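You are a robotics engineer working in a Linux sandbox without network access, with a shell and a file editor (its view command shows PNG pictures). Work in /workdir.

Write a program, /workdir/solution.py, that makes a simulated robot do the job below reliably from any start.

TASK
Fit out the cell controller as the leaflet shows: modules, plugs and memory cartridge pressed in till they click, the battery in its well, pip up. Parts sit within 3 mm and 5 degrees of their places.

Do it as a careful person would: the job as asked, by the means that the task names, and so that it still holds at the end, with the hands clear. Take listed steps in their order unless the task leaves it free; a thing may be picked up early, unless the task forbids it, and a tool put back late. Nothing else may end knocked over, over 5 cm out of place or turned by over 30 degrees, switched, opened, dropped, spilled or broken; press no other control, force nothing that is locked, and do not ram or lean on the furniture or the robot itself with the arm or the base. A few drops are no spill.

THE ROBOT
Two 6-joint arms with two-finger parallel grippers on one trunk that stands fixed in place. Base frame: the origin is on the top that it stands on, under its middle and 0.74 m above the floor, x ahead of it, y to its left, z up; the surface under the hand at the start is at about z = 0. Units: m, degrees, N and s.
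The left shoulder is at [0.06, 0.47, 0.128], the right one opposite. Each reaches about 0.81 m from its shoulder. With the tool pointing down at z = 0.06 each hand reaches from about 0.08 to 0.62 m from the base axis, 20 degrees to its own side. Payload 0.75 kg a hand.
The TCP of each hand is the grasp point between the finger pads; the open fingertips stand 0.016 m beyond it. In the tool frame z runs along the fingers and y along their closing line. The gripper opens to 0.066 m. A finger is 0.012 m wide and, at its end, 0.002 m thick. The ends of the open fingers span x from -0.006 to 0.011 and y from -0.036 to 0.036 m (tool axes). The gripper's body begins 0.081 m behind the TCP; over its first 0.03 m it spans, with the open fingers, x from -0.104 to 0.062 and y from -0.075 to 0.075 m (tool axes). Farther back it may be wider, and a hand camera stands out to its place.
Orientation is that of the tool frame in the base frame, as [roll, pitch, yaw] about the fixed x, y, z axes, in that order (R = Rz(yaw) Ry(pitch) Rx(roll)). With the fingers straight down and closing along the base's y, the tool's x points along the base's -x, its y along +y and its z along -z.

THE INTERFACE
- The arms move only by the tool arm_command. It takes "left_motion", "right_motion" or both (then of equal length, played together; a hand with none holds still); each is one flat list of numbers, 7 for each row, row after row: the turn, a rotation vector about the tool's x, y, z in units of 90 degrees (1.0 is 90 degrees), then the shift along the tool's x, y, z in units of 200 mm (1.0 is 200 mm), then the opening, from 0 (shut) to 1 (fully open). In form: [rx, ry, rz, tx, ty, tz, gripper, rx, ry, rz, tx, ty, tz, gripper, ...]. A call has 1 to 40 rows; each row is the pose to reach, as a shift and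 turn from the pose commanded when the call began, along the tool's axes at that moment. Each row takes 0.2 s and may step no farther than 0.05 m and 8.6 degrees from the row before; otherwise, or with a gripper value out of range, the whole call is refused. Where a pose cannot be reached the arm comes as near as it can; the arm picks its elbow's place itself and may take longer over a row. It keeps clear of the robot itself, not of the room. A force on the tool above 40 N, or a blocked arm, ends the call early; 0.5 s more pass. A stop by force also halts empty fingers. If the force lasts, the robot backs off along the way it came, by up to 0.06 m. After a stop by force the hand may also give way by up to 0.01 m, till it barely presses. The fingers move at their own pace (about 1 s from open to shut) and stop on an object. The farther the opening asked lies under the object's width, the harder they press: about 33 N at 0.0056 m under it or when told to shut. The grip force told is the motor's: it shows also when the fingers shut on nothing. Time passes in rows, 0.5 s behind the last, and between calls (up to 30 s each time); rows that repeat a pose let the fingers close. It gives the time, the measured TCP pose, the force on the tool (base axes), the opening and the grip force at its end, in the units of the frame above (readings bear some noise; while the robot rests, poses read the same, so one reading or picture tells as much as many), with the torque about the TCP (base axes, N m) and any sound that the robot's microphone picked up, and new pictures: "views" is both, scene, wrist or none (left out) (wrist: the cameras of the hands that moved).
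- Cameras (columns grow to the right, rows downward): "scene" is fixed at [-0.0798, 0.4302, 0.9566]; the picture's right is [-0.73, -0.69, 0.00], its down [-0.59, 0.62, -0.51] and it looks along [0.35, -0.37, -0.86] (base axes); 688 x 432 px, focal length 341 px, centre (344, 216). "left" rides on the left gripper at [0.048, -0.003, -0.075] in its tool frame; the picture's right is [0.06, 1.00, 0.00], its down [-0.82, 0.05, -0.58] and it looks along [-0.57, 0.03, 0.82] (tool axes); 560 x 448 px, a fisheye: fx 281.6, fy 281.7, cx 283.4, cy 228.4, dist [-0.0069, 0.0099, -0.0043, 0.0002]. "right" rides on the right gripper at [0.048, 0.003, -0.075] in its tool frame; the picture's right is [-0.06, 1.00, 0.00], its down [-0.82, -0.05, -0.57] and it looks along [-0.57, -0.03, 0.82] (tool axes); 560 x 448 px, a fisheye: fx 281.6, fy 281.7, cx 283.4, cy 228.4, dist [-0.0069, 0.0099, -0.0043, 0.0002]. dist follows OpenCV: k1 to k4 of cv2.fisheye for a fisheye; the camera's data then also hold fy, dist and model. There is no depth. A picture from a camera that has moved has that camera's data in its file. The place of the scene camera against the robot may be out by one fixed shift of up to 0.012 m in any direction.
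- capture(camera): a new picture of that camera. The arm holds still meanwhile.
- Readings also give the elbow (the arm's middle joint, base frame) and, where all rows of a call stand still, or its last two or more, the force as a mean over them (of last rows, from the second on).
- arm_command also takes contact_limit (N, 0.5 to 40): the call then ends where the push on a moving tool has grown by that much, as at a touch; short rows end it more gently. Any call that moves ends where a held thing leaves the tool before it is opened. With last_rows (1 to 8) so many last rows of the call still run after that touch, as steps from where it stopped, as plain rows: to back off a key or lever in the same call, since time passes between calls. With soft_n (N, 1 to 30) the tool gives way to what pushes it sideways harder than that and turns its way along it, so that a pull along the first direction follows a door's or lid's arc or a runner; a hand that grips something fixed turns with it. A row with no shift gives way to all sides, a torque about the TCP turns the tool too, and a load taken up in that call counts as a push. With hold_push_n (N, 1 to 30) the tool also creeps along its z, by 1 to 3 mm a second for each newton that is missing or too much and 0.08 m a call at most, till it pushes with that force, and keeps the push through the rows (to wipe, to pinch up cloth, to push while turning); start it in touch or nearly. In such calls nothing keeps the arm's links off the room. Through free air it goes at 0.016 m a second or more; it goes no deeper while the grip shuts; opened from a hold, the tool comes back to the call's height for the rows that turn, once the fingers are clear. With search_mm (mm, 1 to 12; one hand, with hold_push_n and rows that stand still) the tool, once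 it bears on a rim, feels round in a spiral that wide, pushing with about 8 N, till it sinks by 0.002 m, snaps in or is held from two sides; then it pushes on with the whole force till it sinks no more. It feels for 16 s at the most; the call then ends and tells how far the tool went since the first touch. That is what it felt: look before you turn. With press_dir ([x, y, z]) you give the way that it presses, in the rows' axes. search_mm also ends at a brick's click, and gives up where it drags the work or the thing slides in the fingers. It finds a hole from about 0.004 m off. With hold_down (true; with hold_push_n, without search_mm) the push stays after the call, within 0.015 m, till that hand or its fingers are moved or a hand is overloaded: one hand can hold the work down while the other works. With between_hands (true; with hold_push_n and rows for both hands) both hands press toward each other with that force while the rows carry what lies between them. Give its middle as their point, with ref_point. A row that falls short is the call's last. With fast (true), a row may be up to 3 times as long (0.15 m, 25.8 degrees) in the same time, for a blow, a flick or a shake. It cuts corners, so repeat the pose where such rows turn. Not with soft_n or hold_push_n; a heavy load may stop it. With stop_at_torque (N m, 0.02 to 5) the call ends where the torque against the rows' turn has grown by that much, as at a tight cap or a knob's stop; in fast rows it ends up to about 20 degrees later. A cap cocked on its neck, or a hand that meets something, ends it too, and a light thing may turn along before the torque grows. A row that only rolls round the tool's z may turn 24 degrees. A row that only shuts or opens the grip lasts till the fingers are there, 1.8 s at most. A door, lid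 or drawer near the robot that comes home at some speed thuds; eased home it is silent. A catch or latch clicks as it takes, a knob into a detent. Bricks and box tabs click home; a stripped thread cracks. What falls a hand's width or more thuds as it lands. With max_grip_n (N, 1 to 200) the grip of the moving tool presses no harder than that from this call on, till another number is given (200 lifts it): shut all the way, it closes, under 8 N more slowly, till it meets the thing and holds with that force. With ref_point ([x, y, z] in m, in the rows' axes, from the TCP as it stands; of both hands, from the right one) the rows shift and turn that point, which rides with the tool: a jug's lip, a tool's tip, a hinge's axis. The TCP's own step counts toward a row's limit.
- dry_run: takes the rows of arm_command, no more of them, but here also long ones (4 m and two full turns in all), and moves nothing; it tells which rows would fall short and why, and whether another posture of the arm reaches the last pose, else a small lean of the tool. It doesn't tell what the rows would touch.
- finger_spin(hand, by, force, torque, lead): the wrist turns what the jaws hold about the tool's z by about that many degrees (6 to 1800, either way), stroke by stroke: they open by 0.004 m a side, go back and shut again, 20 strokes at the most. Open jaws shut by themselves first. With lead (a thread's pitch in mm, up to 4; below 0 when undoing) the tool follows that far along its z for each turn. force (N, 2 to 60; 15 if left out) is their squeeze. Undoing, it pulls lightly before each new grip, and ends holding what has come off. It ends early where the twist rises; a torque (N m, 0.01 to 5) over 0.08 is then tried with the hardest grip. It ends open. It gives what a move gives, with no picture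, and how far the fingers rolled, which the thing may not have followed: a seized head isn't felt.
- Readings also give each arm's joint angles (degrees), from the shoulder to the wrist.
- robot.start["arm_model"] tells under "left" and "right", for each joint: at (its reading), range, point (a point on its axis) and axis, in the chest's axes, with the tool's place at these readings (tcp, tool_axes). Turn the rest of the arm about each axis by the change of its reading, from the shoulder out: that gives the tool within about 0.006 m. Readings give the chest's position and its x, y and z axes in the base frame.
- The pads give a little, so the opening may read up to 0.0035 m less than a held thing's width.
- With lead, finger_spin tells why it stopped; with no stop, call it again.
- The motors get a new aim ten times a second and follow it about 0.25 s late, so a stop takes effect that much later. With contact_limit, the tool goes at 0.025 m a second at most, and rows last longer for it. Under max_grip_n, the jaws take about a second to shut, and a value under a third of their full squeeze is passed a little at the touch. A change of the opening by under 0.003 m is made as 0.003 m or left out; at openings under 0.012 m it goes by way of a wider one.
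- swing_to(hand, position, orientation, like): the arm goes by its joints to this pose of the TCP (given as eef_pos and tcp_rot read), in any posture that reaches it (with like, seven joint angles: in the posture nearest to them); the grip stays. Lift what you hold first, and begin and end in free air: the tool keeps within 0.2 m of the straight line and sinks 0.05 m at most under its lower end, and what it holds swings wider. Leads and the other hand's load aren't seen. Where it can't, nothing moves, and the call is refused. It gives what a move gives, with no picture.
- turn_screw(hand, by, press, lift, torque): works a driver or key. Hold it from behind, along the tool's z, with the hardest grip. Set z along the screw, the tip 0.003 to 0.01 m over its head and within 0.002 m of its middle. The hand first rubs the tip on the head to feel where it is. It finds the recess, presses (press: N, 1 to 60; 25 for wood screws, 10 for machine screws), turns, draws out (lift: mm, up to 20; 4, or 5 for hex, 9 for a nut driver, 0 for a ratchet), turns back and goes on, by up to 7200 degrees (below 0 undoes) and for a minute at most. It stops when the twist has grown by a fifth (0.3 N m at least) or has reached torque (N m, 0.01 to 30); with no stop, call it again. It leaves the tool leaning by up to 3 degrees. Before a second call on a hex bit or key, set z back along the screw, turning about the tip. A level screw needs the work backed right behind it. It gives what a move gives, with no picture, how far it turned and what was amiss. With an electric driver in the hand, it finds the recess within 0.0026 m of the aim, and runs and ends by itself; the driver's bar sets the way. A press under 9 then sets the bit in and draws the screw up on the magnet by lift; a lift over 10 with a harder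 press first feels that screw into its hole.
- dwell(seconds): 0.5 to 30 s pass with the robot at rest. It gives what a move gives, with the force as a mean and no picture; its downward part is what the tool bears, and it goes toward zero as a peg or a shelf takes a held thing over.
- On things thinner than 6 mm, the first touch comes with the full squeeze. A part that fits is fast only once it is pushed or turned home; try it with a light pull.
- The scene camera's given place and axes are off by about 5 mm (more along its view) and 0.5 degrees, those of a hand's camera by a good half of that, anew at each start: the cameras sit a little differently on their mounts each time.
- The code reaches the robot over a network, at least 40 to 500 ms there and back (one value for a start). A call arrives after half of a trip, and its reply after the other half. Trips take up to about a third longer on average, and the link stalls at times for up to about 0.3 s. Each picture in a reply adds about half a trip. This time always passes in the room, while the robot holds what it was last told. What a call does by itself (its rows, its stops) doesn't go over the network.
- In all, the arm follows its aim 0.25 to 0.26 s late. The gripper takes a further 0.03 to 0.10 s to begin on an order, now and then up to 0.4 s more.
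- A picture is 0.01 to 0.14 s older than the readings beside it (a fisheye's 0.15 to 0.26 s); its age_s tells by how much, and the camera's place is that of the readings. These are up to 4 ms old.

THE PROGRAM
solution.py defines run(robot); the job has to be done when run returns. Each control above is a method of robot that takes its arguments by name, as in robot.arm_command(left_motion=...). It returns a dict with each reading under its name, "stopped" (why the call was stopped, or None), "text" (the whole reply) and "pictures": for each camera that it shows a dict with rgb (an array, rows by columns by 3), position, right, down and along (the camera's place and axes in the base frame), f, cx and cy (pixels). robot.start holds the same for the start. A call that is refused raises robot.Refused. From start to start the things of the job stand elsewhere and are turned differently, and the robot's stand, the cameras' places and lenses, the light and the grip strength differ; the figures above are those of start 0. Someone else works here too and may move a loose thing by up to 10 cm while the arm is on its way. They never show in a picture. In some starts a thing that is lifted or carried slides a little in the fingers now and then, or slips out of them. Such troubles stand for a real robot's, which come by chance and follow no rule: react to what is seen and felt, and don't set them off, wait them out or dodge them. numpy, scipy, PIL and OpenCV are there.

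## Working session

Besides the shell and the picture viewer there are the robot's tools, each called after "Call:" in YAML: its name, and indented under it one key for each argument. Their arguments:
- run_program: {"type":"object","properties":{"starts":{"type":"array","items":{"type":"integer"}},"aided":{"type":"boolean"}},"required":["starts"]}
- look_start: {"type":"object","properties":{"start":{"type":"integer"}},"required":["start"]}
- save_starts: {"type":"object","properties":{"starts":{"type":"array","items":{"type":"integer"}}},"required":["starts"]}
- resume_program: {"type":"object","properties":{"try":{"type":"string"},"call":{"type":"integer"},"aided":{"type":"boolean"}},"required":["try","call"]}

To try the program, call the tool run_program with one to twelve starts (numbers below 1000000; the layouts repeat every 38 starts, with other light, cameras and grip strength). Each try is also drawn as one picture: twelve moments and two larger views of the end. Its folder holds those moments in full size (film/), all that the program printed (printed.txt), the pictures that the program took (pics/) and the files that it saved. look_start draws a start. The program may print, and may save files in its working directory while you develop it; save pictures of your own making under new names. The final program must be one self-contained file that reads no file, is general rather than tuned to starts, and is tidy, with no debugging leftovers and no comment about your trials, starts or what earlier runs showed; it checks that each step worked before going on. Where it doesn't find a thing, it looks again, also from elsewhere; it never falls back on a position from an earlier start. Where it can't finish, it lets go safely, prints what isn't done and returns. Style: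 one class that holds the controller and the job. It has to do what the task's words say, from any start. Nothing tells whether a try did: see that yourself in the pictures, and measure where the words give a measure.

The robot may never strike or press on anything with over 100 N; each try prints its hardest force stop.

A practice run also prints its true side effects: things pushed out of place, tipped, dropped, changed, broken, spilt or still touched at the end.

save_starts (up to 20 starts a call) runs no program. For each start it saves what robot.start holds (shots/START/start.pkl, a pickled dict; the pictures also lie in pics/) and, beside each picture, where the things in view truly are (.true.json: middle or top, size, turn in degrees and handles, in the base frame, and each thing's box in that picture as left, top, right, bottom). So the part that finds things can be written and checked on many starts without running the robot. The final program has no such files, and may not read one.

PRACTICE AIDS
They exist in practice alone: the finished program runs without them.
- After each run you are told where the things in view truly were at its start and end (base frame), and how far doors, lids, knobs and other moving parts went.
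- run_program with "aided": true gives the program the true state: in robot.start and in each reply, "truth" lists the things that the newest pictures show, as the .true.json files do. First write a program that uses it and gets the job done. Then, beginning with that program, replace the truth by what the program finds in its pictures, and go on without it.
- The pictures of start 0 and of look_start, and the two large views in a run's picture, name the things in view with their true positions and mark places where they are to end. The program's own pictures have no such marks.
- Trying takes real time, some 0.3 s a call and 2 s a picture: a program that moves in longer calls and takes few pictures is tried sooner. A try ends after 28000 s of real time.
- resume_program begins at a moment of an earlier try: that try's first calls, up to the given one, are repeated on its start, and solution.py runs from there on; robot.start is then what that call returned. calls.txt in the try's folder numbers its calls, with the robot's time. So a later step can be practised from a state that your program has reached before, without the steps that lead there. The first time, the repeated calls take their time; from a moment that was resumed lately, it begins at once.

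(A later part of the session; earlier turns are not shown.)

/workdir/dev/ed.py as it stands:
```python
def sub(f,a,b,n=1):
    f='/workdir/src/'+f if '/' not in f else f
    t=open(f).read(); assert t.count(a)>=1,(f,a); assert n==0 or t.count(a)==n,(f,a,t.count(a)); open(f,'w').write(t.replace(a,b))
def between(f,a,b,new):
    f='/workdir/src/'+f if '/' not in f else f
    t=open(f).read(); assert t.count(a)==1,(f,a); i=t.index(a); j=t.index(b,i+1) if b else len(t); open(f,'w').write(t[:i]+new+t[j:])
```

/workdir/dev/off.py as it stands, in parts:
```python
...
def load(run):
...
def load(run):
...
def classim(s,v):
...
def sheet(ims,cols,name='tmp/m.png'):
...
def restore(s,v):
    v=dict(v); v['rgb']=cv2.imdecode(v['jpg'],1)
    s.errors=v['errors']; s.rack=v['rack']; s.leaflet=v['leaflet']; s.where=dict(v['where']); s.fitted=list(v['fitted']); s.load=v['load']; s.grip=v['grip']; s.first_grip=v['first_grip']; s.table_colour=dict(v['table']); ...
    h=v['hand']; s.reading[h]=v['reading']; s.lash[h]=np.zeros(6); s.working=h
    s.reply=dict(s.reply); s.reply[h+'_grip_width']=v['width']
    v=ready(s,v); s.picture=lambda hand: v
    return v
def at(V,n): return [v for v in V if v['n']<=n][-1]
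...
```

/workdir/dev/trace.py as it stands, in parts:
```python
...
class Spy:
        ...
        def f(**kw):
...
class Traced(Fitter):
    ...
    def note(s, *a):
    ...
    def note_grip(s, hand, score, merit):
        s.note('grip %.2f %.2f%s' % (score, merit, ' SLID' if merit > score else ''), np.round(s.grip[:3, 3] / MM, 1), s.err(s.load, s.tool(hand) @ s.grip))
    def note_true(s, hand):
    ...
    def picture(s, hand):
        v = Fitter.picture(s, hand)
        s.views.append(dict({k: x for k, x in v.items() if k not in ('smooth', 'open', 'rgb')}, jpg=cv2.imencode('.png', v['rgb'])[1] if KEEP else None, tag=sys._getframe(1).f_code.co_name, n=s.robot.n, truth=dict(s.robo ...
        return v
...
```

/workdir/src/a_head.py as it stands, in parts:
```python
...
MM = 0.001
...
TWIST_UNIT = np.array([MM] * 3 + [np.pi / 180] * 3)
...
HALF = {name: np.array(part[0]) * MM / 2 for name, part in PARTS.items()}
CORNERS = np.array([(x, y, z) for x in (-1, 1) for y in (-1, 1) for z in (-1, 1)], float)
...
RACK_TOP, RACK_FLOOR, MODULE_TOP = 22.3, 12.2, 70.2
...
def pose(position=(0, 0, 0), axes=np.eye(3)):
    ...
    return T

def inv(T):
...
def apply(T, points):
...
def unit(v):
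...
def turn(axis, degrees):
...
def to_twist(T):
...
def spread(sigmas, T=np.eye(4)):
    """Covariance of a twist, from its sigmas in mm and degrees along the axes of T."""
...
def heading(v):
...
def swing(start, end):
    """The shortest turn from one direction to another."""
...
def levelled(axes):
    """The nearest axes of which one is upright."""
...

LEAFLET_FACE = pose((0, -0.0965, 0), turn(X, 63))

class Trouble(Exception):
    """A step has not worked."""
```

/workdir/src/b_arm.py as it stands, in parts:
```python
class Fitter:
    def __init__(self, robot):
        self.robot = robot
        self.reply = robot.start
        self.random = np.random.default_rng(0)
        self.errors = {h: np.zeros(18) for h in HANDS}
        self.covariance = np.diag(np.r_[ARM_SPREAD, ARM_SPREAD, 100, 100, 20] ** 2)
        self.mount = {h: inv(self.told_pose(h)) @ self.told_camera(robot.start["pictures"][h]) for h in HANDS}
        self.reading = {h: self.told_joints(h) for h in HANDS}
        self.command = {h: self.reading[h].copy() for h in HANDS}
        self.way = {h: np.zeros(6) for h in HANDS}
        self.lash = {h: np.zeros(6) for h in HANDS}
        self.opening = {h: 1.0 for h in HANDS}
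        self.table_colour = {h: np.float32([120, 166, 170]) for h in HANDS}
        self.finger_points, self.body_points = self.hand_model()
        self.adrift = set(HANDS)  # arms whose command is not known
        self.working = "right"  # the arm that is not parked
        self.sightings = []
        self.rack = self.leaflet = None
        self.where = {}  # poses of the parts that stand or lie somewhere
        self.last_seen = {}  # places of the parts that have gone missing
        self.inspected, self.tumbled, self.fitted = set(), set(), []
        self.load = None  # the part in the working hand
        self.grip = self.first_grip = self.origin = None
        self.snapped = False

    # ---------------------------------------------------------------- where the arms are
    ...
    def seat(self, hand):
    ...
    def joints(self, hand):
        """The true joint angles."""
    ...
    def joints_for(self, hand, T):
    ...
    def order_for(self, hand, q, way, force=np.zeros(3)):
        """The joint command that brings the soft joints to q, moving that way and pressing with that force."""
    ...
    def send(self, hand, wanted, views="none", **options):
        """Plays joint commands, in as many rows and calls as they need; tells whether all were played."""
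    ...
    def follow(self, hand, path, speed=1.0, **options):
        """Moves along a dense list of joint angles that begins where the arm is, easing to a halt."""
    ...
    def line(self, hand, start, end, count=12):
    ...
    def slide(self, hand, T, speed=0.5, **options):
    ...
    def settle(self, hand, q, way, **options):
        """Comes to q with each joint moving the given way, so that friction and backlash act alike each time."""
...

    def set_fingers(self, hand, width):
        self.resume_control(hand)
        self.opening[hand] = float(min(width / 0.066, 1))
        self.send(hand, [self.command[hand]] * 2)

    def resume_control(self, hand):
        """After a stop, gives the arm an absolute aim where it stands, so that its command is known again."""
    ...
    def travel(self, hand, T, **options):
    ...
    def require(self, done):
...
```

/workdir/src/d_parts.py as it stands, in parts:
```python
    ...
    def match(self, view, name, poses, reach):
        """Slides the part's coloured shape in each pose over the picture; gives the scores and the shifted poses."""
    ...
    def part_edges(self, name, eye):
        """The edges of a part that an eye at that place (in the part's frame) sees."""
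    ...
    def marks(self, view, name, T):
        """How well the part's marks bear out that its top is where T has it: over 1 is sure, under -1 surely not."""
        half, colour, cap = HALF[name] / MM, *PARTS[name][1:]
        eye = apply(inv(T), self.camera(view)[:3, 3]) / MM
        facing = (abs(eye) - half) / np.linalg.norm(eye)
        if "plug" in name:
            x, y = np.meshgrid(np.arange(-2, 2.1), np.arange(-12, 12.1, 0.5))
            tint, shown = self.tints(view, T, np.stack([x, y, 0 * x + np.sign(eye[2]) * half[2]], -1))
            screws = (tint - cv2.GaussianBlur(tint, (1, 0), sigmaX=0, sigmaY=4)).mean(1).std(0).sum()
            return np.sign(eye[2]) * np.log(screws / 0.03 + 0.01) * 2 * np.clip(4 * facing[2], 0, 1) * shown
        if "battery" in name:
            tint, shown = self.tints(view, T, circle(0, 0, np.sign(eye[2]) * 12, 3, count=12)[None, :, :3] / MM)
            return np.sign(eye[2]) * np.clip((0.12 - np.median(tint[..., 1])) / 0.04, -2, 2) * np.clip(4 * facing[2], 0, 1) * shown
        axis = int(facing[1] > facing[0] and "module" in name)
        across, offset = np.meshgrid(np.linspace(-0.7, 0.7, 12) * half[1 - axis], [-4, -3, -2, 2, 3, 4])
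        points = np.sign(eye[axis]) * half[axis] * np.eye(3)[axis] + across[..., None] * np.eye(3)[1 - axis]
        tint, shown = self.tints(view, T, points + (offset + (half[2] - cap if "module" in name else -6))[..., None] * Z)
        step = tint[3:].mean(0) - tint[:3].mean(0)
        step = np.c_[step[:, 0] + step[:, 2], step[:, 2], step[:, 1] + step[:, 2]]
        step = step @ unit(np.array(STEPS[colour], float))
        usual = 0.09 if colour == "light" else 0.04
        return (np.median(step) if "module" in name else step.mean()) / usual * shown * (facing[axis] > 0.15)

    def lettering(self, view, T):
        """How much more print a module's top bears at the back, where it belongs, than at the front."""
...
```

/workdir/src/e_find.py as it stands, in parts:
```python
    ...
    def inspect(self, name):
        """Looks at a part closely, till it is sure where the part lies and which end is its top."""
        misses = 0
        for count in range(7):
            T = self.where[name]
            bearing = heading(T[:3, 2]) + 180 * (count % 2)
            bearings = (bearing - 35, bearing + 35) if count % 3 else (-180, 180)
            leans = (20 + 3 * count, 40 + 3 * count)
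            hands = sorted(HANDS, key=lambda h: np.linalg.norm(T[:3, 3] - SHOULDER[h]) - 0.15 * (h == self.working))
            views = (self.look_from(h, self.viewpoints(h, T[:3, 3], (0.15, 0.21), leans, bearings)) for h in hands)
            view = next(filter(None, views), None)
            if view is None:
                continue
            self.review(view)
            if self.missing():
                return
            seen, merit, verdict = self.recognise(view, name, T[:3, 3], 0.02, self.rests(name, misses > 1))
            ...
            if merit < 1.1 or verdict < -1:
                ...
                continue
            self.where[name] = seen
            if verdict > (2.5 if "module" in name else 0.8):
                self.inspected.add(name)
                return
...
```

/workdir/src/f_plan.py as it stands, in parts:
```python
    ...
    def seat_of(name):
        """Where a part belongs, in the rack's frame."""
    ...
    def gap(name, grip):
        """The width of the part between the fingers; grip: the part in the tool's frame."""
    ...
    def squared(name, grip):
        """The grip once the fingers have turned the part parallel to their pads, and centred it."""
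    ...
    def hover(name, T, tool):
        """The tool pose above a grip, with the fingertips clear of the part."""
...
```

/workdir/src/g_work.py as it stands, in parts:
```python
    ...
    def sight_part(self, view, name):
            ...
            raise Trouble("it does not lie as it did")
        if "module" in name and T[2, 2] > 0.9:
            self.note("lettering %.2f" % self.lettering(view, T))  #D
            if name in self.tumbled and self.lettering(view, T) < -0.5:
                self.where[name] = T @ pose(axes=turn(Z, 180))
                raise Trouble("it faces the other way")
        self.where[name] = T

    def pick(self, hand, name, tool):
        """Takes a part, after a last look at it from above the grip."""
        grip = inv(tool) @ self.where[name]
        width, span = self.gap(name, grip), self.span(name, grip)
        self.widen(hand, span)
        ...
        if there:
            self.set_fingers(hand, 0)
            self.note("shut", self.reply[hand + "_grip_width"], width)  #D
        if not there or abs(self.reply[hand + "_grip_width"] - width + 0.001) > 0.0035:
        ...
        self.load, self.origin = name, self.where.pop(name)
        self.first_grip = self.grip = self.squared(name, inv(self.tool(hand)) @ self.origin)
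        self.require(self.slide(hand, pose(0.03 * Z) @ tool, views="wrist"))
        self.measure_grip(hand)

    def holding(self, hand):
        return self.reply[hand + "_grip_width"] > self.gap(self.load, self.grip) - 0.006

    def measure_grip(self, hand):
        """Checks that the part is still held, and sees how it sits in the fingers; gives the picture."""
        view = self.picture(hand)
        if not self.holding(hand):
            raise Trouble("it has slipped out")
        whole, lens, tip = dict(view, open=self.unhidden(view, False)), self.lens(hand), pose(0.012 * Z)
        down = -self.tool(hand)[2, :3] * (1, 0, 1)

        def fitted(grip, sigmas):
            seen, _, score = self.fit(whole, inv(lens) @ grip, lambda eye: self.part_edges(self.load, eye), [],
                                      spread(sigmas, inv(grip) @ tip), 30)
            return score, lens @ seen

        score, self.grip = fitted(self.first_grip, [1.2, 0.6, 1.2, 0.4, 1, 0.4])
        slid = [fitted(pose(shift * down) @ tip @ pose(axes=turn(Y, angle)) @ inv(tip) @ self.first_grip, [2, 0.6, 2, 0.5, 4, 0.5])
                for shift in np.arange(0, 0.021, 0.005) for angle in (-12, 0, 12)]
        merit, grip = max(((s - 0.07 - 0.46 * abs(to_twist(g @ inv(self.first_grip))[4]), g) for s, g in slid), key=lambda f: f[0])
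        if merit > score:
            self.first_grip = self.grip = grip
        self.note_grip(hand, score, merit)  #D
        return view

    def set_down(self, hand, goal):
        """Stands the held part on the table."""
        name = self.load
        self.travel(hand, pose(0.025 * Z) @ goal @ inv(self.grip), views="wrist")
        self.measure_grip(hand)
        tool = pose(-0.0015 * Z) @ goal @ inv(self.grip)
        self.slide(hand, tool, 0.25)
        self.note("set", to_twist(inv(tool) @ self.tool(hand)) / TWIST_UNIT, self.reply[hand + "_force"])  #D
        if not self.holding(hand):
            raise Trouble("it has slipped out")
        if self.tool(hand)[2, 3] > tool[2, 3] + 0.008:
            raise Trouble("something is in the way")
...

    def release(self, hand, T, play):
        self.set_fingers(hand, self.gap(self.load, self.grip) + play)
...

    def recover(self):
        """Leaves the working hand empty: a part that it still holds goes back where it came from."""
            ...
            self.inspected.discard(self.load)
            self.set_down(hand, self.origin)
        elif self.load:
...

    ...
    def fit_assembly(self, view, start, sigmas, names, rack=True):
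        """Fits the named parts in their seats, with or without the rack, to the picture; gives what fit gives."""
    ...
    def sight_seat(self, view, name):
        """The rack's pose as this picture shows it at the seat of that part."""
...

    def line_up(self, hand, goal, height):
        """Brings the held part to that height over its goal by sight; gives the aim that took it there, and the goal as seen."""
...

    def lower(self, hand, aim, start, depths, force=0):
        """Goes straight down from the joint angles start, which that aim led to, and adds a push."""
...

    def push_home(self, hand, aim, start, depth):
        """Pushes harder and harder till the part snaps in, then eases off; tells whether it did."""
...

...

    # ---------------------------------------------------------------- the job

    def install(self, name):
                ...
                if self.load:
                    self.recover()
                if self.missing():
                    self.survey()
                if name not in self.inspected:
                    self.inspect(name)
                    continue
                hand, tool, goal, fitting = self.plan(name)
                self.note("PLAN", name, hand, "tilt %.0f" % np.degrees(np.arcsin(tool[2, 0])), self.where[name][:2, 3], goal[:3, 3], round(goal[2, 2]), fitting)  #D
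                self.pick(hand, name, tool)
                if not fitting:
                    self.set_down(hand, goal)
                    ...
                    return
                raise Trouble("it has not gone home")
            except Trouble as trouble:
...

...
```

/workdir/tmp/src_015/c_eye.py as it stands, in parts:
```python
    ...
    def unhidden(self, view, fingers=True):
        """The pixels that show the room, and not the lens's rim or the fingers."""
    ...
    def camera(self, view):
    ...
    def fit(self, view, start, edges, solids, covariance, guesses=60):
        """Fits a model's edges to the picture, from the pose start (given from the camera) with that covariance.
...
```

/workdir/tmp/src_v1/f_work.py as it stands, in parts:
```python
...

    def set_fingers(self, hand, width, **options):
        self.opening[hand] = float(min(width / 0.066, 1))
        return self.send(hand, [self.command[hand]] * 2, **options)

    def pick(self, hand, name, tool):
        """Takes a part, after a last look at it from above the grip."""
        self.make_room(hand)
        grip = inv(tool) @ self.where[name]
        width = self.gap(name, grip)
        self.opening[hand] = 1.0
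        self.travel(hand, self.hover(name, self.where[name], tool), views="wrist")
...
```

```bash
cd /workdir && cp -r src tmp/src_021 && cat > tmp/e.py <<'EOF'
exec(open('/workdir/dev/ed.py').read())
sub('d_parts.py','(0.12 - np.median','(0.17 - np.median')
between('e_find.py','            bearing = heading(T[:3, 2]) + 180','            leans = (20','''            telling = T[:3, 0 if "cartridge" in name else 2]
            bearing = heading(telling) + 180 * (count % 2)
            bearings = (-180, 180) if count % 3 == 2 or abs(telling[2]) > 0.5 else (bearing - 35, bearing + 35)
''')
sub('e_find.py','''            if verdict > (2.5 if "module" in name else 0.8):
''','''            agrees = seen[:3, 2] @ T[:3, 2] > 0.9
            if verdict > (2.5 if "module" in name else 0.8) and merit > 1.5 - 0.3 * agrees - 0.03 * count:
''')
sub('b_arm.py','''    def set_fingers(self, hand, width):
        self.resume_control(hand)
        self.opening[hand] = float(min(width / 0.066, 1))
        self.send(hand, [self.command[hand]] * 2)
''','''    def set_fingers(self, hand, width, **options):
        self.resume_control(hand)
        self.opening[hand] = float(min(width / 0.066, 1))
        self.send(hand, [self.command[hand]] * 2, **options)

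    def relax(self, hand):
        """Takes the push off the hand where it stands."""
        self.resume_control(hand)
        self.send(hand, [self.order_for(hand, self.joints(hand), 0, -2 * Z)] * 2)
''')
sub('b_arm.py','''        self.grip = self.first_grip = self.origin = None
''','''        self.grip = self.first_grip = self.origin = None
        self.grip_score = 0  # how well the picture showed the first grip
''')
sub('g_work.py','''            self.set_fingers(hand, 0)
            self.note("shut"''','''            self.set_fingers(hand, 0, views="wrist")
            self.note("shut"''')
between('g_work.py','        self.first_grip = self.grip = self.squared(name, inv(self.tool(hand)) @ self.origin)','    def release(self','''        self.first_grip = self.grip = self.squared(name, inv(self.tool(hand)) @ self.origin)
        self.grip_score, self.first_grip = self.fit_held(self.picture(hand), self.grip, [1.5, 0.6, 0.5, 0.4, 0.5, 0.4])
        self.note("closed %.2f" % self.grip_score, (self.first_grip - self.grip)[:3, 3] / MM)  #D
        self.require(self.slide(hand, pose(0.035 * Z) @ tool, views="wrist"))
        self.measure_grip(hand)

    def holding(self, hand):
        return self.reply[hand + "_grip_width"] > self.gap(self.load, self.grip) - 0.006

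    def pinch(self, hand):
        """The frame between the fingertips whose z points down, in the tool's frame."""
        return pose(0.012 * Z, swing(Z, unit(-self.tool(hand)[2, :3] * (1, 0, 1))))

    def fit_held(self, view, grip, sigmas):
        """Fits the held part to the picture, with sigmas along the axes of the pinch; gives the score and the grip."""
        lens, whole = self.lens(view["hand"]), dict(view, open=self.unhidden(view, False))
        seen, _, score = self.fit(whole, inv(lens) @ grip, lambda eye: self.part_edges(self.load, eye), [],
                                  spread(sigmas, inv(grip) @ self.pinch(view["hand"])), 30)
        return score, lens @ seen

    def measure_grip(self, hand):
        """Checks that the part is still held, and sees how it sits in the fingers; gives the picture."""
        view = self.picture(hand)
        if not self.holding(hand):
            raise Trouble("it has slipped out")
        score, self.grip = self.fit_held(view, self.first_grip, [0.5, 0.3, 0.6, 0.2, 0.6, 0.2])
        gain = 0  #D
        if score < self.grip_score - 0.08:
            pinch = self.pinch(hand)
            slides = [pinch @ pose(shift * Z, turn(Y, angle)) @ inv(pinch) @ self.first_grip
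                      for shift in np.arange(-0.005, 0.021, 0.005) for angle in (-24, -12, 0, 12, 24)]
            fits = sorted((self.fit_held(view, grip, [0.7, 0.3, 2, 0.3, 4, 0.3]) for grip in slides), key=lambda f: -f[0])
            fits = [(score + 0.15, self.grip)] + fits[:5]
            merits = [edges + 0.5 * self.match(view, self.load, [self.tool(hand) @ grip], 0)[0][0] for edges, grip in fits]
            self.grip = fits[np.argmax(merits)][1]
            gain = max(merits[1:]) - merits[0]  #D
        self.note_grip(hand, score, gain)  #D
        return view

    def has_slid(self):
        twist = to_twist(inv(self.first_grip) @ self.grip) / TWIST_UNIT
        return np.linalg.norm(twist[:3]) > 3 or np.linalg.norm(twist[3:]) > 5

    def set_down(self, hand, goal, wary=True):
        """Stands the held part on the table; by feel, if it hangs lower than it was taken."""
        name, tool = self.load, pose(-0.0015 * Z) @ goal @ inv(self.first_grip)
        self.travel(hand, pose(0.03 * Z) @ tool, views="wrist")
        self.measure_grip(hand)
        hang = -apply(tool @ self.grip, CORNERS * HALF[name])[:, 2].min() * self.has_slid()
        for rise in [*np.arange(hang, 0.002, -0.003), 0]:
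            self.slide(hand, pose(rise * Z) @ tool, 0.25)
            lag = self.tool(hand)[2, 3] - tool[2, 3] - rise
            self.note("set", rise / MM, to_twist(inv(tool) @ self.tool(hand)) / TWIST_UNIT, "lag %.1f" % (lag / MM))  #D
            if lag > 0.004:
                self.relax(hand)
                break
        if not self.holding(hand):
            raise Trouble("it has slipped out")
        if wary and lag > 0.009:
            raise Trouble("something is in the way")
        if self.has_slid() or lag > 0.004:
            self.inspected.discard(name)
        place = (self.tool(hand) @ self.grip)[:3, 3] * (1, 1, 0) + goal[2, 3] * Z
        self.release(hand, pose(place, goal[:3, :3]), 0.014)
        self.require(self.slide(hand, self.hover(name, goal, tool)))

''')
sub('g_work.py','self.set_down(hand, self.origin)','self.set_down(hand, self.origin, False)')
between('g_work.py','    def line_up(self','    def lower(self','''    def line_up(self, hand, goal, offset):
        """Brings the held part to that offset from its goal by sight; gives the aim that took it there, and the goal as seen."""
        name, aim = self.load, None
        for count in range(8):
            view = self.measure_grip(hand)
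            if self.has_slid():
                raise Trouble("it has slid in the fingers")
            seen = self.sight_seat(view, name) @ inv(self.rack) @ goal
            above = pose(offset) @ seen @ inv(self.grip)
            miss = apply(self.tool(hand) @ self.grip, -HALF[name] * Z) - apply(above @ self.grip, -HALF[name] * Z)
            self.note("miss", miss / MM, self.joints_for(hand, above) - self.joints(hand))  #D
            if aim is None or np.linalg.norm(miss) > 0.004:
                aim = self.joints_for(hand, above)
                way = np.where(self.joints_for(hand, pose(-0.01 * Z) @ above) > aim, 1.0, -1.0)
                over = pose(max(miss[2], 0.004) * Z) @ above
                path = self.line(hand, self.tool(hand), over, 3) + self.line(hand, over, pose(0.003 * Z) @ above)[1:]
                self.require(self.follow(hand, path, 0.4))
            elif np.hypot(*miss[:2]) < (0.6 if "module" in name else 0.25) * MM + 0.07 * MM * count:
                break
            else:
                mended = self.joints_for(hand, pose(miss * (-1, -1, 0)) @ self.tool(hand))
                aim = aim + (mended - self.joints(hand)) / (0.75 + 0.25 * count)
            self.settle(hand, aim, way, views="wrist")
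        return aim, seen

''')
between('g_work.py','    def push_home(self','    # ---------------------------------------------------------------- the job','''    def sink(self, hand, start):
        return self.tool(hand, start)[2, 3] - self.tool(hand)[2, 3]

    def push_home(self, hand, aim, start, depth):
        """Pushes harder and harder till the part snaps in or the hand has gone too deep, then eases off."""
        for force in range(0, 53, 4):
            last = self.snapped
            if not self.lower(hand, aim, start, [depth], force) or last or self.sink(hand, start) > depth + 0.002:
                break
            self.note("push", force, "%.1f" % ((depth - self.sink(hand, start)) / MM), self.reply[hand + "_force"], self.snapped)  #D
        self.relax(hand)

    def ease_in(self, hand, aim, start, rim, depth):
        """Lowers a loose part step by step till it bears on something; tells whether that is the floor of its well."""
        for step in np.arange(rim, depth + 0.003, 0.002):
            self.lower(hand, aim, start, [step - 0.001, step] if step > rim else np.linspace(0, rim, 5))
            self.note("ease %.1f %.1f" % ((step - rim) / MM, (self.sink(hand, start) - rim) / MM), self.reply[hand + "_force"])  #D
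            if step - self.sink(hand, start) > 0.0025:
                break
        return self.sink(hand, start) > rim + 0.0045

    def plug_in(self, hand, aim, start, rim, depth, bold):
        """Pushes a part home if it has entered its seat, or else if bold; tells whether it may be let go."""
        self.lower(hand, aim, start, np.linspace(0, rim + 0.006, 10))
        sunk = self.sink(hand, start) - rim
        self.note("sunk %.1f" % (sunk / MM), self.reply[hand + "_force"])  #D
        if hand in self.adrift or sunk < (-0.001 if bold else 0.0007):
            return False
        self.push_home(hand, aim, start, depth)
        return self.snapped or (sunk > 0.0015 and self.sink(hand, start) > rim + sunk + 0.002)

    def insert(self, hand, goal):
        """Puts the held part into its seat and lets go; where it meets the rim, it tries again close by."""
        name, axes = self.load, (goal @ inv(self.grip))[:3, :3]
        entry = (RACK_TOP if "module" in name else MODULE_TOP) * MM + HALF[name][2] - goal[2, 3]
        self.travel(hand, pose((0.066 if "module" in name else entry + 0.025) * Z) @ goal @ inv(self.grip), views="wrist")
        for count, (x, y) in enumerate(((0, 0), (0.8, 0), (-0.8, 0), (0, 0.7), (0, -0.7), (1.6, 0), (-1.6, 0))):
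            aim, seen = self.line_up(hand, goal, axes @ (x, y, 0) * MM + (entry + 0.005) * Z)
            start, depth = self.joints(hand), (self.tool(hand) @ self.grip - seen)[2, 3]
            self.snapped = False
            if "battery" in name:
                inside = self.ease_in(hand, aim, start, depth - entry, depth)
            else:
                inside = self.plug_in(hand, aim, start, depth - entry, depth, count > 2)
            if inside:
                self.release(hand, goal, 0.007)
                self.require(self.slide(hand, pose(0.04 * Z) @ self.tool(hand), views="wrist"))
                return
            self.require(self.slide(hand, pose(0.003 * Z) @ self.tool(hand, start), 0.3, views="wrist"))
        self.doubt_facing(name, self.origin)
        raise Trouble("it does not go in")

    def doubt_facing(self, name, T):
        """Takes a part that looks alike from both sides to face the other way."""
        if "module" not in name or name in self.tumbled:
            T[:3, :2] *= -1

    def press(self, hand, name):
        """Presses a part that stands in its seat home with the shut fingertips."""
        self.set_fingers(hand, 0, views="wrist")
        spot = HALF[name] * Z + 0.018 * Y * ("module" in name)
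        axes = levelled(self.tool(hand)[:3, :3])
        tool = pose(apply(self.sight_seat(self.picture(hand), name) @ self.seat_of(name), spot) - axes @ (0.002, 0, 0.0165), axes)
        self.require(self.slide(hand, pose(0.02 * Z) @ tool))
        self.require(self.slide(hand, pose(0.012 * Z) @ tool, 0.2))
        start = self.joints(hand)
        depth = self.tool(hand)[2, 3] - tool[2, 3]
        self.lower(hand, start, start, np.linspace(0, depth, 7))
        self.push_home(hand, start, start, depth)
        self.require(self.slide(hand, pose(0.03 * Z) @ tool, views="wrist"))

    def sits(self, hand, name):
        """Whether the part is seen in its seat."""
        view = self.picture(hand)
        start = inv(self.camera(view)) @ self.sight_seat(view, name)
        seen, _, edges = self.fit_assembly(view, start, [1, 1, 1.5, 0.3, 0.3, 1], [name], False)
        miss = (seen @ self.seat_of(name) - start @ self.seat_of(name))[:3, 3]
        score = self.match(view, name, [self.camera(view) @ start @ self.seat_of(name)], 0.001)[0][0]
        self.note("sits %.2f" % edges, inv(start)[:3, :3] @ miss / MM, "match %.2f" % score)  #D
        return edges > 0.4 and score > 0.3 and np.linalg.norm(miss) < 0.0025

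''')
sub('g_work.py','''                raise Trouble("it has not gone home")''','''                self.where[name] = pose(0.005 * Z) @ goal
                self.doubt_facing(name, self.where[name])
                raise Trouble("it has not gone home")''')
sub('/workdir/dev/trace.py',"""'grip %.2f %.2f%s' % (score, merit, ' SLID' if merit > score else '')""","""'grip %.2f %.2f%s' % (score, merit, ' SLID' if s.has_slid() else '')""")
sub('/workdir/dev/trace.py',"first_grip=s.first_grip,","first_grip=s.first_grip, grip_score=s.grip_score, origin=s.origin, inspected=set(s.inspected),")
sub('/workdir/dev/off.py',"s.first_grip=v['first_grip'];","s.first_grip=v['first_grip']; s.grip_score=v.get('grip_score',0);")
EOF
python3 tmp/e.py && dev/build.sh && grep -n "grip " runs/015_start5/log.txt | head -50
```

```text
1671 solution.py
41:67 grip 0.67 0.60 [1.7 0.3 7. ] err [-2.5  2.8 -1.1] tilt 90/90
42:68 grip 0.70 0.63 [1.8 0.2 6.9] err [-1.3  3.  -0.3] tilt 90/90
48:77 grip 0.72 0.66 [0.9 0.4 8.3] err [-2.8  3.1 -1.3] tilt 90/90
49:78 grip 0.76 0.70 [1.  0.4 8.3] err [-1.2  3.1  0.1] tilt 90/90
55:88 grip 0.75 0.69 [1.5 0.2 7.6] err [-2.7  3.1 -0.8] tilt 90/90
56:89 grip 0.71 0.63 [1.5 0.3 7.3] err [-1.8  1.4 -0. ] tilt 89/89
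62:98 grip 0.75 0.67 [0.6 0.1 7. ] err [-1.2  3.  -0.9] tilt 89/90
63:99 grip 0.60 0.53 [0.4 0.2 7.9] err [0.4 2.7 1.3] tilt 1/1
70:108 grip 0.71 0.63 [ 3.4  0.2 18.2] err [-3.   2.1 -1. ] tilt 0/0
71:109 grip 0.59 0.52 [ 3.2  0.3 19.2] err [-1.3  1.4 -1.7] tilt 1/1
74:111 grip 0.60 0.53 [ 3.5  0.2 19. ] err [-1.2  0.9 -0.5] tilt 1/1
77:112 grip 0.61 0.54 [ 3.4  0.2 19. ] err [-1.1  1.8 -0.9] tilt 0/0
80:113 grip 0.58 0.50 [ 3.5  0.3 18.9] err [-1.1  2.1 -1.1] tilt 0/0
92:124 grip 0.62 0.56 [ 3.4  0.2 19. ] err [-1.1  1.  -0.2] tilt 1/0
103:135 grip 0.40 0.37 [ 1.8 -1.   5.8] err [-5.  -4.7 -0.7] tilt 90/90
104:136 grip 0.46 0.37 [-1.2  0.7  8.3] err [-1.5  4.4 -7.4] tilt 0/4
111:145 grip 0.65 0.59 [-0.2  0.2 20.1] err [-1.9  1.9 -2.1] tilt 1/0
112:146 grip 0.57 0.51 [-0.3  0.2 20.1] err [-1.4  1.5 -2.3] tilt 0/1
115:148 grip 0.49 0.45 [ 1.1  0.  19.1] err [-1.4  2.8  0.2] tilt 1/1
118:149 grip 0.44 0.43 [ 0.6  0.  19.4] err [-1.4  2.  -0.8] tilt 0/1
121:150 grip 0.51 0.47 [-0.2 -0.  20. ] err [-1.5  1.7 -2.6] tilt 1/1
124:151 grip 0.50 0.44 [-0.1  0.1 19.9] err [-1.5  1.5 -1.7] tilt 0/0
127:152 grip 0.46 0.44 [ 1.3  0.  18.9] err [-1.1  3.5 -0.2] tilt 2/0
130:153 grip 0.48 0.43 [-0.1 -0.1 19.9] err [-1.3  0.6 -1.7] tilt 1/1
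133:154 grip 0.48 0.43 [ 0.5 -0.1 19.6] err [-1.8  2.  -1.7] tilt 1/1
146:167 grip 0.45 0.43 [-0.5  0.3 19.9] err [-1.5  0.7 -1.4] tilt 0/0
169:194 grip 0.43 0.48 SLID [1.2 0.2 5.6] err [-4.4 -0.4  2.3] tilt 95/90
170:196 grip 0.67 0.59 [2.  0.2 5.2] err [-2.5  1.9 -1.2] tilt 1/5
187:222 grip 0.54 0.48 [ 1.1  0.2 19.2] err [-2.5  2.6 -2.2] tilt 0/0
188:223 grip 0.45 0.51 SLID [-0.1 -0.3 21.4] err [-1.6  0.2 -2.8] tilt 1/1
191:225 grip 0.50 0.44 [ 1.  -0.  19.8] err [-1.6  0.7 -0.8] tilt 0/1
194:226 grip 0.45 0.43 [ 1.  -0.3 20.3] err [-1.3  1.9 -2.5] tilt 0/1
197:227 grip 0.44 0.39 [ 0.8 -0.4 20.4] err [-1.4  0.9 -1.6] tilt 1/2
200:228 grip 0.47 0.40 [ 0.3 -0.3 20.8] err [-2.3  0.2 -2.8] tilt 1/2
203:229 grip 0.45 0.41 [ 0.9 -0.3 20.3] err [-1.6  0.6 -0.8] tilt 0/1
206:230 grip 0.48 0.41 [ 1.2 -0.3 20. ] err [-1.6  1.2 -0.7] tilt 0/1
209:231 grip 0.46 0.41 [ 0.9 -0.3 20.4] err [-1.5  1.2 -2.9] tilt 0/1
221:242 grip 0.43 0.47 SLID [ 2.1  0.4 18.3] err [-0.4  2.1  0.1] tilt 2/2
231:253 grip 0.60 0.54 [1.5 0.1 6. ] err [-0.4 -2.8  0. ] tilt 90/90
232:254 grip 0.93 0.87 [ 1.6 -0.   5.7] err [-1.  -0.4 -0.9] tilt 0/1
239:263 grip 0.78 0.71 [ 0.4  0.1 19.9] err [-0.2 -0.9 -1.2] tilt 0/0
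240:264 grip 0.71 0.64 [ 0.5  0.1 19.7] err [-1.3  0.5  0.4] tilt 0/0
243:266 grip 0.79 0.72 [ 0.6  0.1 19.6] err [-1.5  1.4  1.2] tilt 0/0
246:267 grip 0.78 0.70 [ 0.6  0.1 19.6] err [-0.6  1.1  1. ] tilt 1/1
249:268 grip 0.78 0.71 [ 0.6  0.1 19.6] err [-1.8  0.7  0.3] tilt 0/0
252:269 grip 0.77 0.70 [ 0.6  0.1 19.6] err [-1.7  0.8  0. ] tilt 0/0
255:270 grip 0.77 0.69 [ 0.6  0.2 19.5] err [-1.5  0.1  0.4] tilt 0/0
259:272 grip 0.77 0.69 [ 0.6  0.2 19.6] err [-1.1  0.1 -0.4] tilt 0/0
262:274 grip 0.78 0.71 [ 0.6  0.1 19.6] err [-1.5  1.4  1.3] tilt 0/0
265:275 grip 0.76 0.69 [ 0.6  0.1 19.6] err [-1.4  1.3  0.3] tilt 0/0
```

```bash
cd /workdir && cat > tmp/e.py <<'EOF'
exec(open('/workdir/dev/ed.py').read())
between('g_work.py','        self.doubt_facing(name, self.origin)','    def press(self','''        self.recover()
        self.face_about(name)
        raise Trouble("it does not go in")

    def face_about(self, name):
        """Takes a part that was lost from sight once to face the other way."""
        if name in self.last_seen and name in self.where:
            self.where[name] = self.where[name] @ HALF_TURN

''')
sub('g_work.py','self.doubt_facing(name, self.where[name])','self.face_about(name)')
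between('g_work.py','        if "module" in name and T[2, 2] > 0.9:','    def pick(self','''        self.where[name] = T
        if "module" in name and T[2, 2] > 0.9:
            self.note("lettering %.2f" % self.lettering(view, T))  #D
            if name in self.last_seen and self.lettering(view, T) < -0.5:
                self.face_about(name)
                raise Trouble("it faces the other way")

''')
sub('a_head.py','''LEAFLET_FACE = pose(''','''HALF_TURN = pose(axes=turn(Z, 180))
LEAFLET_FACE = pose(''')
sub('e_find.py','''            self.where[name] = seen
            agrees = seen[:3, 2] @ T[:3, 2] > 0.9
''','''            agrees = seen[:3, 2] @ T[:3, 2] > 0.9
            self.where[name] = seen @ HALF_TURN if agrees and seen[:3, 1] @ T[:3, 1] < 0 else seen
''')
EOF
python3 tmp/e.py && dev/build.sh
```

```text
1673 solution.py
```

Call:
run_program:
  starts: [39,43,46,60]
  aided: true

```text
start 39: the program ran to its end; ended at 636 s after 274 calls; force stops 0; side effects: none; picture: runs/022_start39/film.png
truly, at the start (base frame, m): backup battery middle [0.118, 0.17, 0.013], turned -84.0 degrees; power module middle [0.35, 0.156, 0.022], turned -74.0 degrees; processor module middle [0.43, 0.332, 0.022], turned -140.0 degrees; input module middle [0.284, 0.252, 0.013], turned 108.0 degrees; output module middle [0.287, -0.261, 0.013], turned 150.0 degrees; analogue module middle [0.407, -0.375, 0.013], turned 20.0 degrees; safety module middle [0.401, -0.189, 0.013], turned 74.0 degrees; blue terminal plug middle [0.393, -0.273, 0.007], turned 173.0 degrees; red terminal plug middle [0.253, 0.133, 0.007], turned 151.0 degrees; green terminal plug middle [0.124, -0.351, 0.007], turned -166.0 degrees; yellow terminal plug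 middle [0.329, -0.464, 0.007], turned -9.0 degrees; orange supply plug middle [0.358, 0.282, 0.007], turned 57.0 degrees; memory cartridge middle [0.183, 0.244, 0.006], turned 109.0 degrees; leaflet middle [0.569, -0.033, 0.133], turned -92.0 degrees
truly, at the end (base frame, m): backup battery middle [0.118, 0.17, 0.013], turned -84.0 degrees; power module middle [0.295, 0.016, 0.041], turned -90.0 degrees; processor module middle [0.295, -0.032, 0.041], turned -90.0 degrees; input module middle [0.182, 0.063, 0.029], turned 157.0 degrees; output module middle [0.287, -0.261, 0.013], turned 150.0 degrees; analogue module middle [0.407, -0.375, 0.013], turned 20.0 degrees; safety module middle [0.401, -0.189, 0.013], turned 74.0 degrees; red terminal plug middle [0.253, 0.133, 0.007], turned 151.0 degrees; green terminal plug middle [0.124, -0.351, 0.007], turned -166.0 degrees; yellow terminal plug middle [0.329, -0.464, 0.007], turned -9.0 degrees; orange supply plug middle [0.358, 0.282, 0.007], turned 57.0 degrees; memory cartridge middle [0.183, 0.244, 0.006], turned 109.0 degrees
Stopped, since it does not lie as it did.
Not fitted: input module, output module, analogue module, safety module, backup battery, orange supply plug, memory cartridge, blue terminal plug, red terminal plug, green terminal plug, yellow terminal plug

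start 43: the program ran to its end; ended at 453 s after 215 calls; force stops 0; side effects: none; picture: runs/022_start43/film.png
truly, at the start (base frame, m): backup battery middle [0.088, 0.287, 0.013], turned -122.0 degrees; power module middle [0.281, 0.18, 0.022], turned -28.0 degrees; processor module middle [0.414, 0.406, 0.022], turned -83.0 degrees; input module middle [0.235, 0.362, 0.013], turned -105.0 degrees; output module middle [0.034, -0.214, 0.013], turned -109.0 degrees; analogue module middle [0.295, -0.104, 0.013], turned -23.0 degrees; safety module middle [0.229, 0.079, 0.013], turned 161.0 degrees; blue terminal plug middle [0.158, -0.229, 0.007], turned 76.0 degrees; red terminal plug middle [0.201, -0.334, 0.007], turned -5.0 degrees; green terminal plug middle [0.252, -0.23, 0.007], turned 122.0 degrees; yellow terminal plug middle [0.283, 0.017, 0.007], turned -106.0 degrees; orange supply plug middle [0.235, 0.002, 0.007], turned -102.0 degrees; memory cartridge middle [0.151, 0.222, 0.006], turned -64.0 degrees; leaflet middle [0.457, 0.083, 0.133], turned -88.0 degrees
truly, at the end (base frame, m): backup battery middle [0.088, 0.287, 0.013], turned -122.0 degrees; power module middle [0.145, 0.117, 0.041], turned -90.0 degrees; processor module middle [0.145, 0.068, 0.041], turned -90.0 degrees; input module middle [0.256, 0.156, 0.029], turned -75.0 degrees; output module middle [0.034, -0.214, 0.013], turned -109.0 degrees; analogue module middle [0.295, -0.104, 0.013], turned -23.0 degrees; safety module middle [0.229, 0.079, 0.013], turned 161.0 degrees; blue terminal plug middle [0.158, -0.229, 0.007], turned 76.0 degrees; red terminal plug middle [0.201, -0.334, 0.007], turned -5.0 degrees; green terminal plug middle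 [0.252, -0.23, 0.007], turned 122.0 degrees; yellow terminal plug middle [0.283, 0.017, 0.007], turned -106.0 degrees; orange supply plug middle [0.235, 0.002, 0.007], turned -102.0 degrees; memory cartridge middle [0.151, 0.222, 0.006], turned -64.0 degrees
Stopped, since it does not lie as it did.
Not fitted: input module, output module, analogue module, safety module, backup battery, orange supply plug, memory cartridge, blue terminal plug, red terminal plug, green terminal plug, yellow terminal plug

start 46: the program ran to its end; ended at 2139 s after 892 calls; force stops 0; side effects: none; picture: runs/022_start46/film.png
truly, at the start (base frame, m): backup battery middle [0.14, 0.181, 0.013], turned -172.0 degrees; power module middle [0.45, 0.458, 0.022], turned 26.0 degrees; processor module middle [0.375, 0.213, 0.022], turned -156.0 degrees; input module middle [0.41, 0.326, 0.013], turned 154.0 degrees; output module middle [0.11, -0.052, 0.013], turned -80.0 degrees; analogue module middle [0.211, -0.298, 0.013], turned -45.0 degrees; safety module middle [0.325, -0.248, 0.013], turned 163.0 degrees; blue terminal plug middle [0.328, 0.061, 0.007], turned 58.0 degrees; red terminal plug middle [0.379, -0.133, 0.007], turned -82.0 degrees; green terminal plug middle [0.377, -0.335, 0.007], turned -18.0 degrees; yellow terminal plug middle [0.297, -0.413, 0.007], turned 12.0 degrees; orange supply plug middle [0.081, 0.217, 0.007], turned -152.0 degrees; memory cartridge middle [0.167, 0.266, 0.006], turned 102.0 degrees; leaflet middle [0.556, 0.035, 0.133], turned -97.0 degrees
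truly, at the end (base frame, m): backup battery middle [0.238, 0.058, 0.075], turned -171.0 degrees; power module middle [0.245, 0.116, 0.041], turned -90.0 degrees; processor module middle [0.245, 0.067, 0.041], turned -90.0 degrees; input module middle [0.245, 0.028, 0.041], turned -90.0 degrees; output module middle [0.245, -0.004, 0.041], turned -90.0 degrees; analogue module middle [0.245, -0.035, 0.041], turned -90.0 degrees; safety module middle [0.245, -0.065, 0.041], turned -90.0 degrees; blue terminal plug middle [0.328, 0.061, 0.007], turned 58.0 degrees; red terminal plug middle [0.379, -0.133, 0.007], turned -82.0 degrees; green terminal plug middle [0.377, -0.335, 0.007], turned -18.0 degrees; yellow terminal plug middle [0.297, -0.413, 0.007], turned 12.0 degrees; orange supply plug middle [0.081, 0.217, 0.007], turned -152.0 degrees; memory cartridge middle [0.167, 0.266, 0.006], turned 102.0 degrees
Stopped, since not found: backup battery.
Not fitted: backup battery, orange supply plug, memory cartridge, blue terminal plug, red terminal plug, green terminal plug, yellow terminal plug

start 60: the program ran to its end; ended at 2018 s after 823 calls; force stops 0; side effects: none; picture: runs/022_start60/film.png
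truly, at the start (base frame, m): backup battery middle [0.22, 0.25, 0.013], turned -176.0 degrees; power module middle [0.417, 0.236, 0.022], turned 16.0 degrees; processor module middle [0.039, 0.184, 0.022], turned 170.0 degrees; input module middle [0.252, 0.308, 0.013], turned 25.0 degrees; output module middle [0.281, -0.434, 0.013], turned 111.0 degrees; analogue module middle [0.331, -0.092, 0.013], turned -166.0 degrees; safety module middle [0.274, -0.304, 0.013], turned 44.0 degrees; blue terminal plug middle [0.162, -0.228, 0.007], turned 101.0 degrees; red terminal plug middle [0.316, 0.018, 0.007], turned 77.0 degrees; green terminal plug middle [0.23, -0.237, 0.007], turned 106.0 degrees; yellow terminal plug middle [0.27, -0.191, 0.007], turned 63.0 degrees; orange supply plug middle [0.1, 0.264, 0.007], turned -78.0 degrees; memory cartridge middle [0.08, -0.06, 0.006], turned -100.0 degrees; leaflet middle [0.514, -0.087, 0.133], turned -86.0 degrees
truly, at the end (base frame, m): backup battery middle [0.188, 0.007, 0.075], turned -174.0 degrees; power module middle [0.195, 0.067, 0.041], turned -90.0 degrees; processor module middle [0.195, 0.017, 0.041], turned -90.0 degrees; input module middle [0.195, -0.022, 0.041], turned -90.0 degrees; output module middle [0.195, -0.054, 0.041], turned -90.0 degrees; analogue module middle [0.195, -0.085, 0.041], turned -90.0 degrees; safety module middle [0.195, -0.116, 0.041], turned -90.0 degrees; blue terminal plug middle [0.162, -0.228, 0.007], turned 101.0 degrees; red terminal plug middle [0.316, 0.018, 0.007], turned 77.0 degrees; green terminal plug middle [0.23, -0.237, 0.007], turned 106.0 degrees; yellow terminal plug middle [0.27, -0.191, 0.007], turned 63.0 degrees; orange supply plug middle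 [0.1, 0.264, 0.007], turned -78.0 degrees; memory cartridge middle [0.08, -0.06, 0.006], turned -100.0 degrees
Stopped, since not found: backup battery.
Not fitted: backup battery, orange supply plug, memory cartridge, blue terminal plug, red terminal plug, green terminal plug, yellow terminal plug
```

```bash
cd /workdir && tail -42 runs/022_start39/log.txt | cut -c1-170 | head -24; echo; grep -A12 "PLAN input" runs/022_start43/log.txt | head -36 | cut -c1-170; echo; grep -h -B8 -A3 "sits" runs/022_start46/log.txt | tail -16 | cut -c1-170;  grep -h "sits" runs/022_start60/log.txt
```

```text
218 spot yellow terminal plug err [-9.2 -5.4  0. ] tilt 90/90 
220 inspect 1.57 7.6 input module err [ 1.7 -4.  -0. ] tilt 0/0 
222 PLAN input module right tilt 0 [0.184 0.059] [ 0.294 -0.078  0.041] 1 True
223 hover 0.44 0.75 input module err [ 2.  -3.3 -0. ] tilt 0/0 
223 lettering -1.42
223 TROUBLE input module it faces the other way
225 PLAN input module right tilt 0 [0.184 0.06 ] [ 0.294 -0.078  0.041] 1 True
226 hover 0.05 0.68 input module err [ 2.2 -3.2 -0. ] tilt 0/0 
226 TROUBLE input module it does not lie as it did
228 inspect 0.68 0.1 input module err [ 3.1 -2.9 -0. ] tilt 0/0 
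230 inspect 0.77 0.4 input module err [ 2.3 -2.4  0. ] tilt 0/0 
232 inspect 1.43 6.4 input module err [ 2.6 -2.9  0. ] tilt 0/0 
234 PLAN input module right tilt 0 [0.185 0.06 ] [ 0.294 -0.078  0.041] 1 True
235 hover 0.03 0.69 input module err [ 3.3 -2.6  0. ] tilt 0/0 
235 TROUBLE input module it does not lie as it did
237 inspect 0.00 0.0 input module  
239 inspect 1.52 8.4 input module err [ 3.7 -2.1 -0. ] tilt 0/0 
241 PLAN input module right tilt 0 [0.186 0.061] [ 0.294 -0.078  0.041] 1 True
242 hover 0.04 0.71 input module err [ 4.1 -3.1 -0. ] tilt 0/0 
242 TROUBLE input module it does not lie as it did
244 inspect 0.78 0.0 input module err [ 4.5 -2.6 -0. ] tilt 0/0 
246 inspect 1.53 5.2 input module err [ 2.  -2.4 -0. ] tilt 0/0 
248 PLAN input module right tilt 0 [0.184 0.061] [ 0.294 -0.078  0.041] 1 True
249 hover 0.05 0.68 input module err [ 3.3 -2.7 -0. ] tilt 0/0 

140 PLAN input module left tilt -55 [0.233 0.363] [0.254 0.157 0.029] 1 False
141 hover 0.33 0.70 input module err [-3.3  1.5  0. ] tilt 90/90 
142 down [-0.49  0.39  0.26 -0.13  0.15 -0.29]
143 shut 0.051 0.052
143 closed 0.68 [-0.68  0.09  1.53]
144 grip 0.70 0.00 [1.6 0.1 8. ] err [-4.7 -0.3 -1. ] tilt 90/90
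145 grip 0.85 0.00 [1.7 0.1 7.9] err [-2.5  2.3 -0.6] tilt 0/0
146 set 0.0 [ 1.73 -1.15 -1.17 -0.03  0.09  0.07] lag 2.0
150 PLAN input module left tilt 0 [0.253 0.158] [0.143 0.028 0.041] 1 True
151 hover 0.03 0.77 input module err [-2.6  2.1  0. ] tilt 0/0 
151 TROUBLE input module it does not lie as it did
153 inspect 1.33 6.1 input module err [-2.6  1.2 -0. ] tilt 0/0 
155 PLAN input module left tilt 0 [0.253 0.157] [0.143 0.028 0.041] 1 True
156 hover 0.02 0.74 input module err [-2.6  2.7 -0. ] tilt 0/0 
156 TROUBLE input module it does not lie as it did
158 inspect 1.35 4.7 input module err [-2.5  2.2  0. ] tilt 0/0 
160 PLAN input module left tilt 0 [0.253 0.158] [0.143 0.028 0.041] 1 True
161 hover 0.03 0.73 input module err [-3.1  2.3  0. ] tilt 0/0 
161 TROUBLE input module it does not lie as it did
163 inspect 0.00 0.0 input module  
165 inspect 0.70 4.5 input module err [11.5 -6.7 -0. ] tilt 0/0 
167 inspect 1.39 7.3 input module err [-2.4  2.1 -0. ] tilt 0/0 
169 PLAN input module left tilt 0 [0.254 0.158] [0.143 0.028 0.041] 1 True
170 hover 0.03 0.72 input module err [-3.2  2.1 -0. ] tilt 0/0 
170 TROUBLE input module it does not lie as it did
172 inspect 0.77 0.1 input module err [10.  3. -0.] tilt 0/0 
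174 inspect 0.00 0.0 input module  
176 inspect 1.48 5.1 input module err [-2.8  2.9 -0. ] tilt 0/0 
178 PLAN input module left tilt 0 [0.253 0.159] [0.143 0.028 0.041] 1 True
179 hover 0.03 0.70 input module err [-3.4  3.9 -0. ] tilt 0/0 
179 TROUBLE input module it does not lie as it did
181 inspect 0.00 0.0 input module  
183 inspect 0.00 0.0 input module  
185 inspect 1.31 6.2 input module err [-2.9  1.8 -0. ] tilt 0/0 
187 PLAN input module left tilt 0 [0.253 0.158] [0.143 0.028 0.041] 1 True
188 hover 0.02 0.72 input module err [-2.7  2.8 -0. ] tilt 0/0 

333 PLAN backup battery left tilt 0 [0.141 0.181] [0.239 0.057 0.075] 1 True
--
343 miss [-0.166  0.395 -0.79 ] [ 0.09 -0.02 -0.13 -0.19  0.08 -0.37]
344 ease 0.0 -1.1 [-0.2, -1.7, 2.8]
345 ease 2.0 1.2 [-0.7, 1.0, 2.8]
346 ease 4.0 2.3 [-0.3, -0.1, 3.2]
347 ease 6.0 4.2 [0.5, -1.3, 3.7]
348 ease 8.0 6.3 [0.3, -0.7, 4.1]
349 ease 10.0 6.8 [0.5, -3.0, 10.0]
351 seat 0.75 [ 0.37  1.19 -0.78 -0.25  0.07  0.04]
351 sits 0.00 [0. 0. 0.] match 0.37
352 seat 0.75 [ 0.31  1.19 -1.24 -0.27  0.11  0.04]
352 sits 0.00 [0. 0. 0.] match 0.37
352 TROUBLE backup battery it has not gone home
354 PLAN backup battery left tilt 0 [0.239 0.057] [0.239 0.057 0.075] 1 True
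355 hover 0.39 0.80 backup battery err [ 0.4 -2.6  5. ] tilt 0/0 
87 sits 0.69 [ 0.159  0.64  -0.48 ] match 0.21
124 sits 0.60 [ 0.06 -0.05 -1.05] match 0.18
160 sits 0.70 [ 0.42   0.573 -0.647] match 0.10
204 sits 0.81 [ 0.239  0.127 -0.716] match 0.25
248 sits 0.79 [-0.254  0.017 -0.63 ] match 0.26
296 sits 0.75 [-0.333  0.085 -0.768] match 0.25
319 sits 0.00 [0. 0. 0.] match 0.37
320 sits 0.00 [0. 0. 0.] match 0.36
```

```bash
cd /workdir && cat > dev/y1.py <<'EOF'
exec(open('dev/off.py').read())
ims=[]
for r,ns in (('022_start43',(151,163)),('022_start39',(226,)),('022_start46',(351,)),('022_start60',(319,))):
    s,V=load('runs/'+r)
    for n in ns:
        v=restore(s,at(V,n)); c=classim(s,v); print(r,n,s.table_colour[v['hand']])
        ims+=[cv2.resize(np.uint8(x),None,fx=.7,fy=.7,interpolation=cv2.INTER_AREA) for x in (v['rgb'],c)]
sheet(ims,4)
EOF
export OMP_NUM_THREADS=1 OPENBLAS_NUM_THREADS=1; python3 dev/y1.py
```

```text
022_start43 151 [ 96.148 134.198 144.094]
022_start43 163 [105.163 143.111 152.377]
022_start39 226 [ 93.006 125.654 121.605]
022_start46 351 [128.983 176.562 187.112]
022_start60 319 [110.322 157.174 163.481]
```

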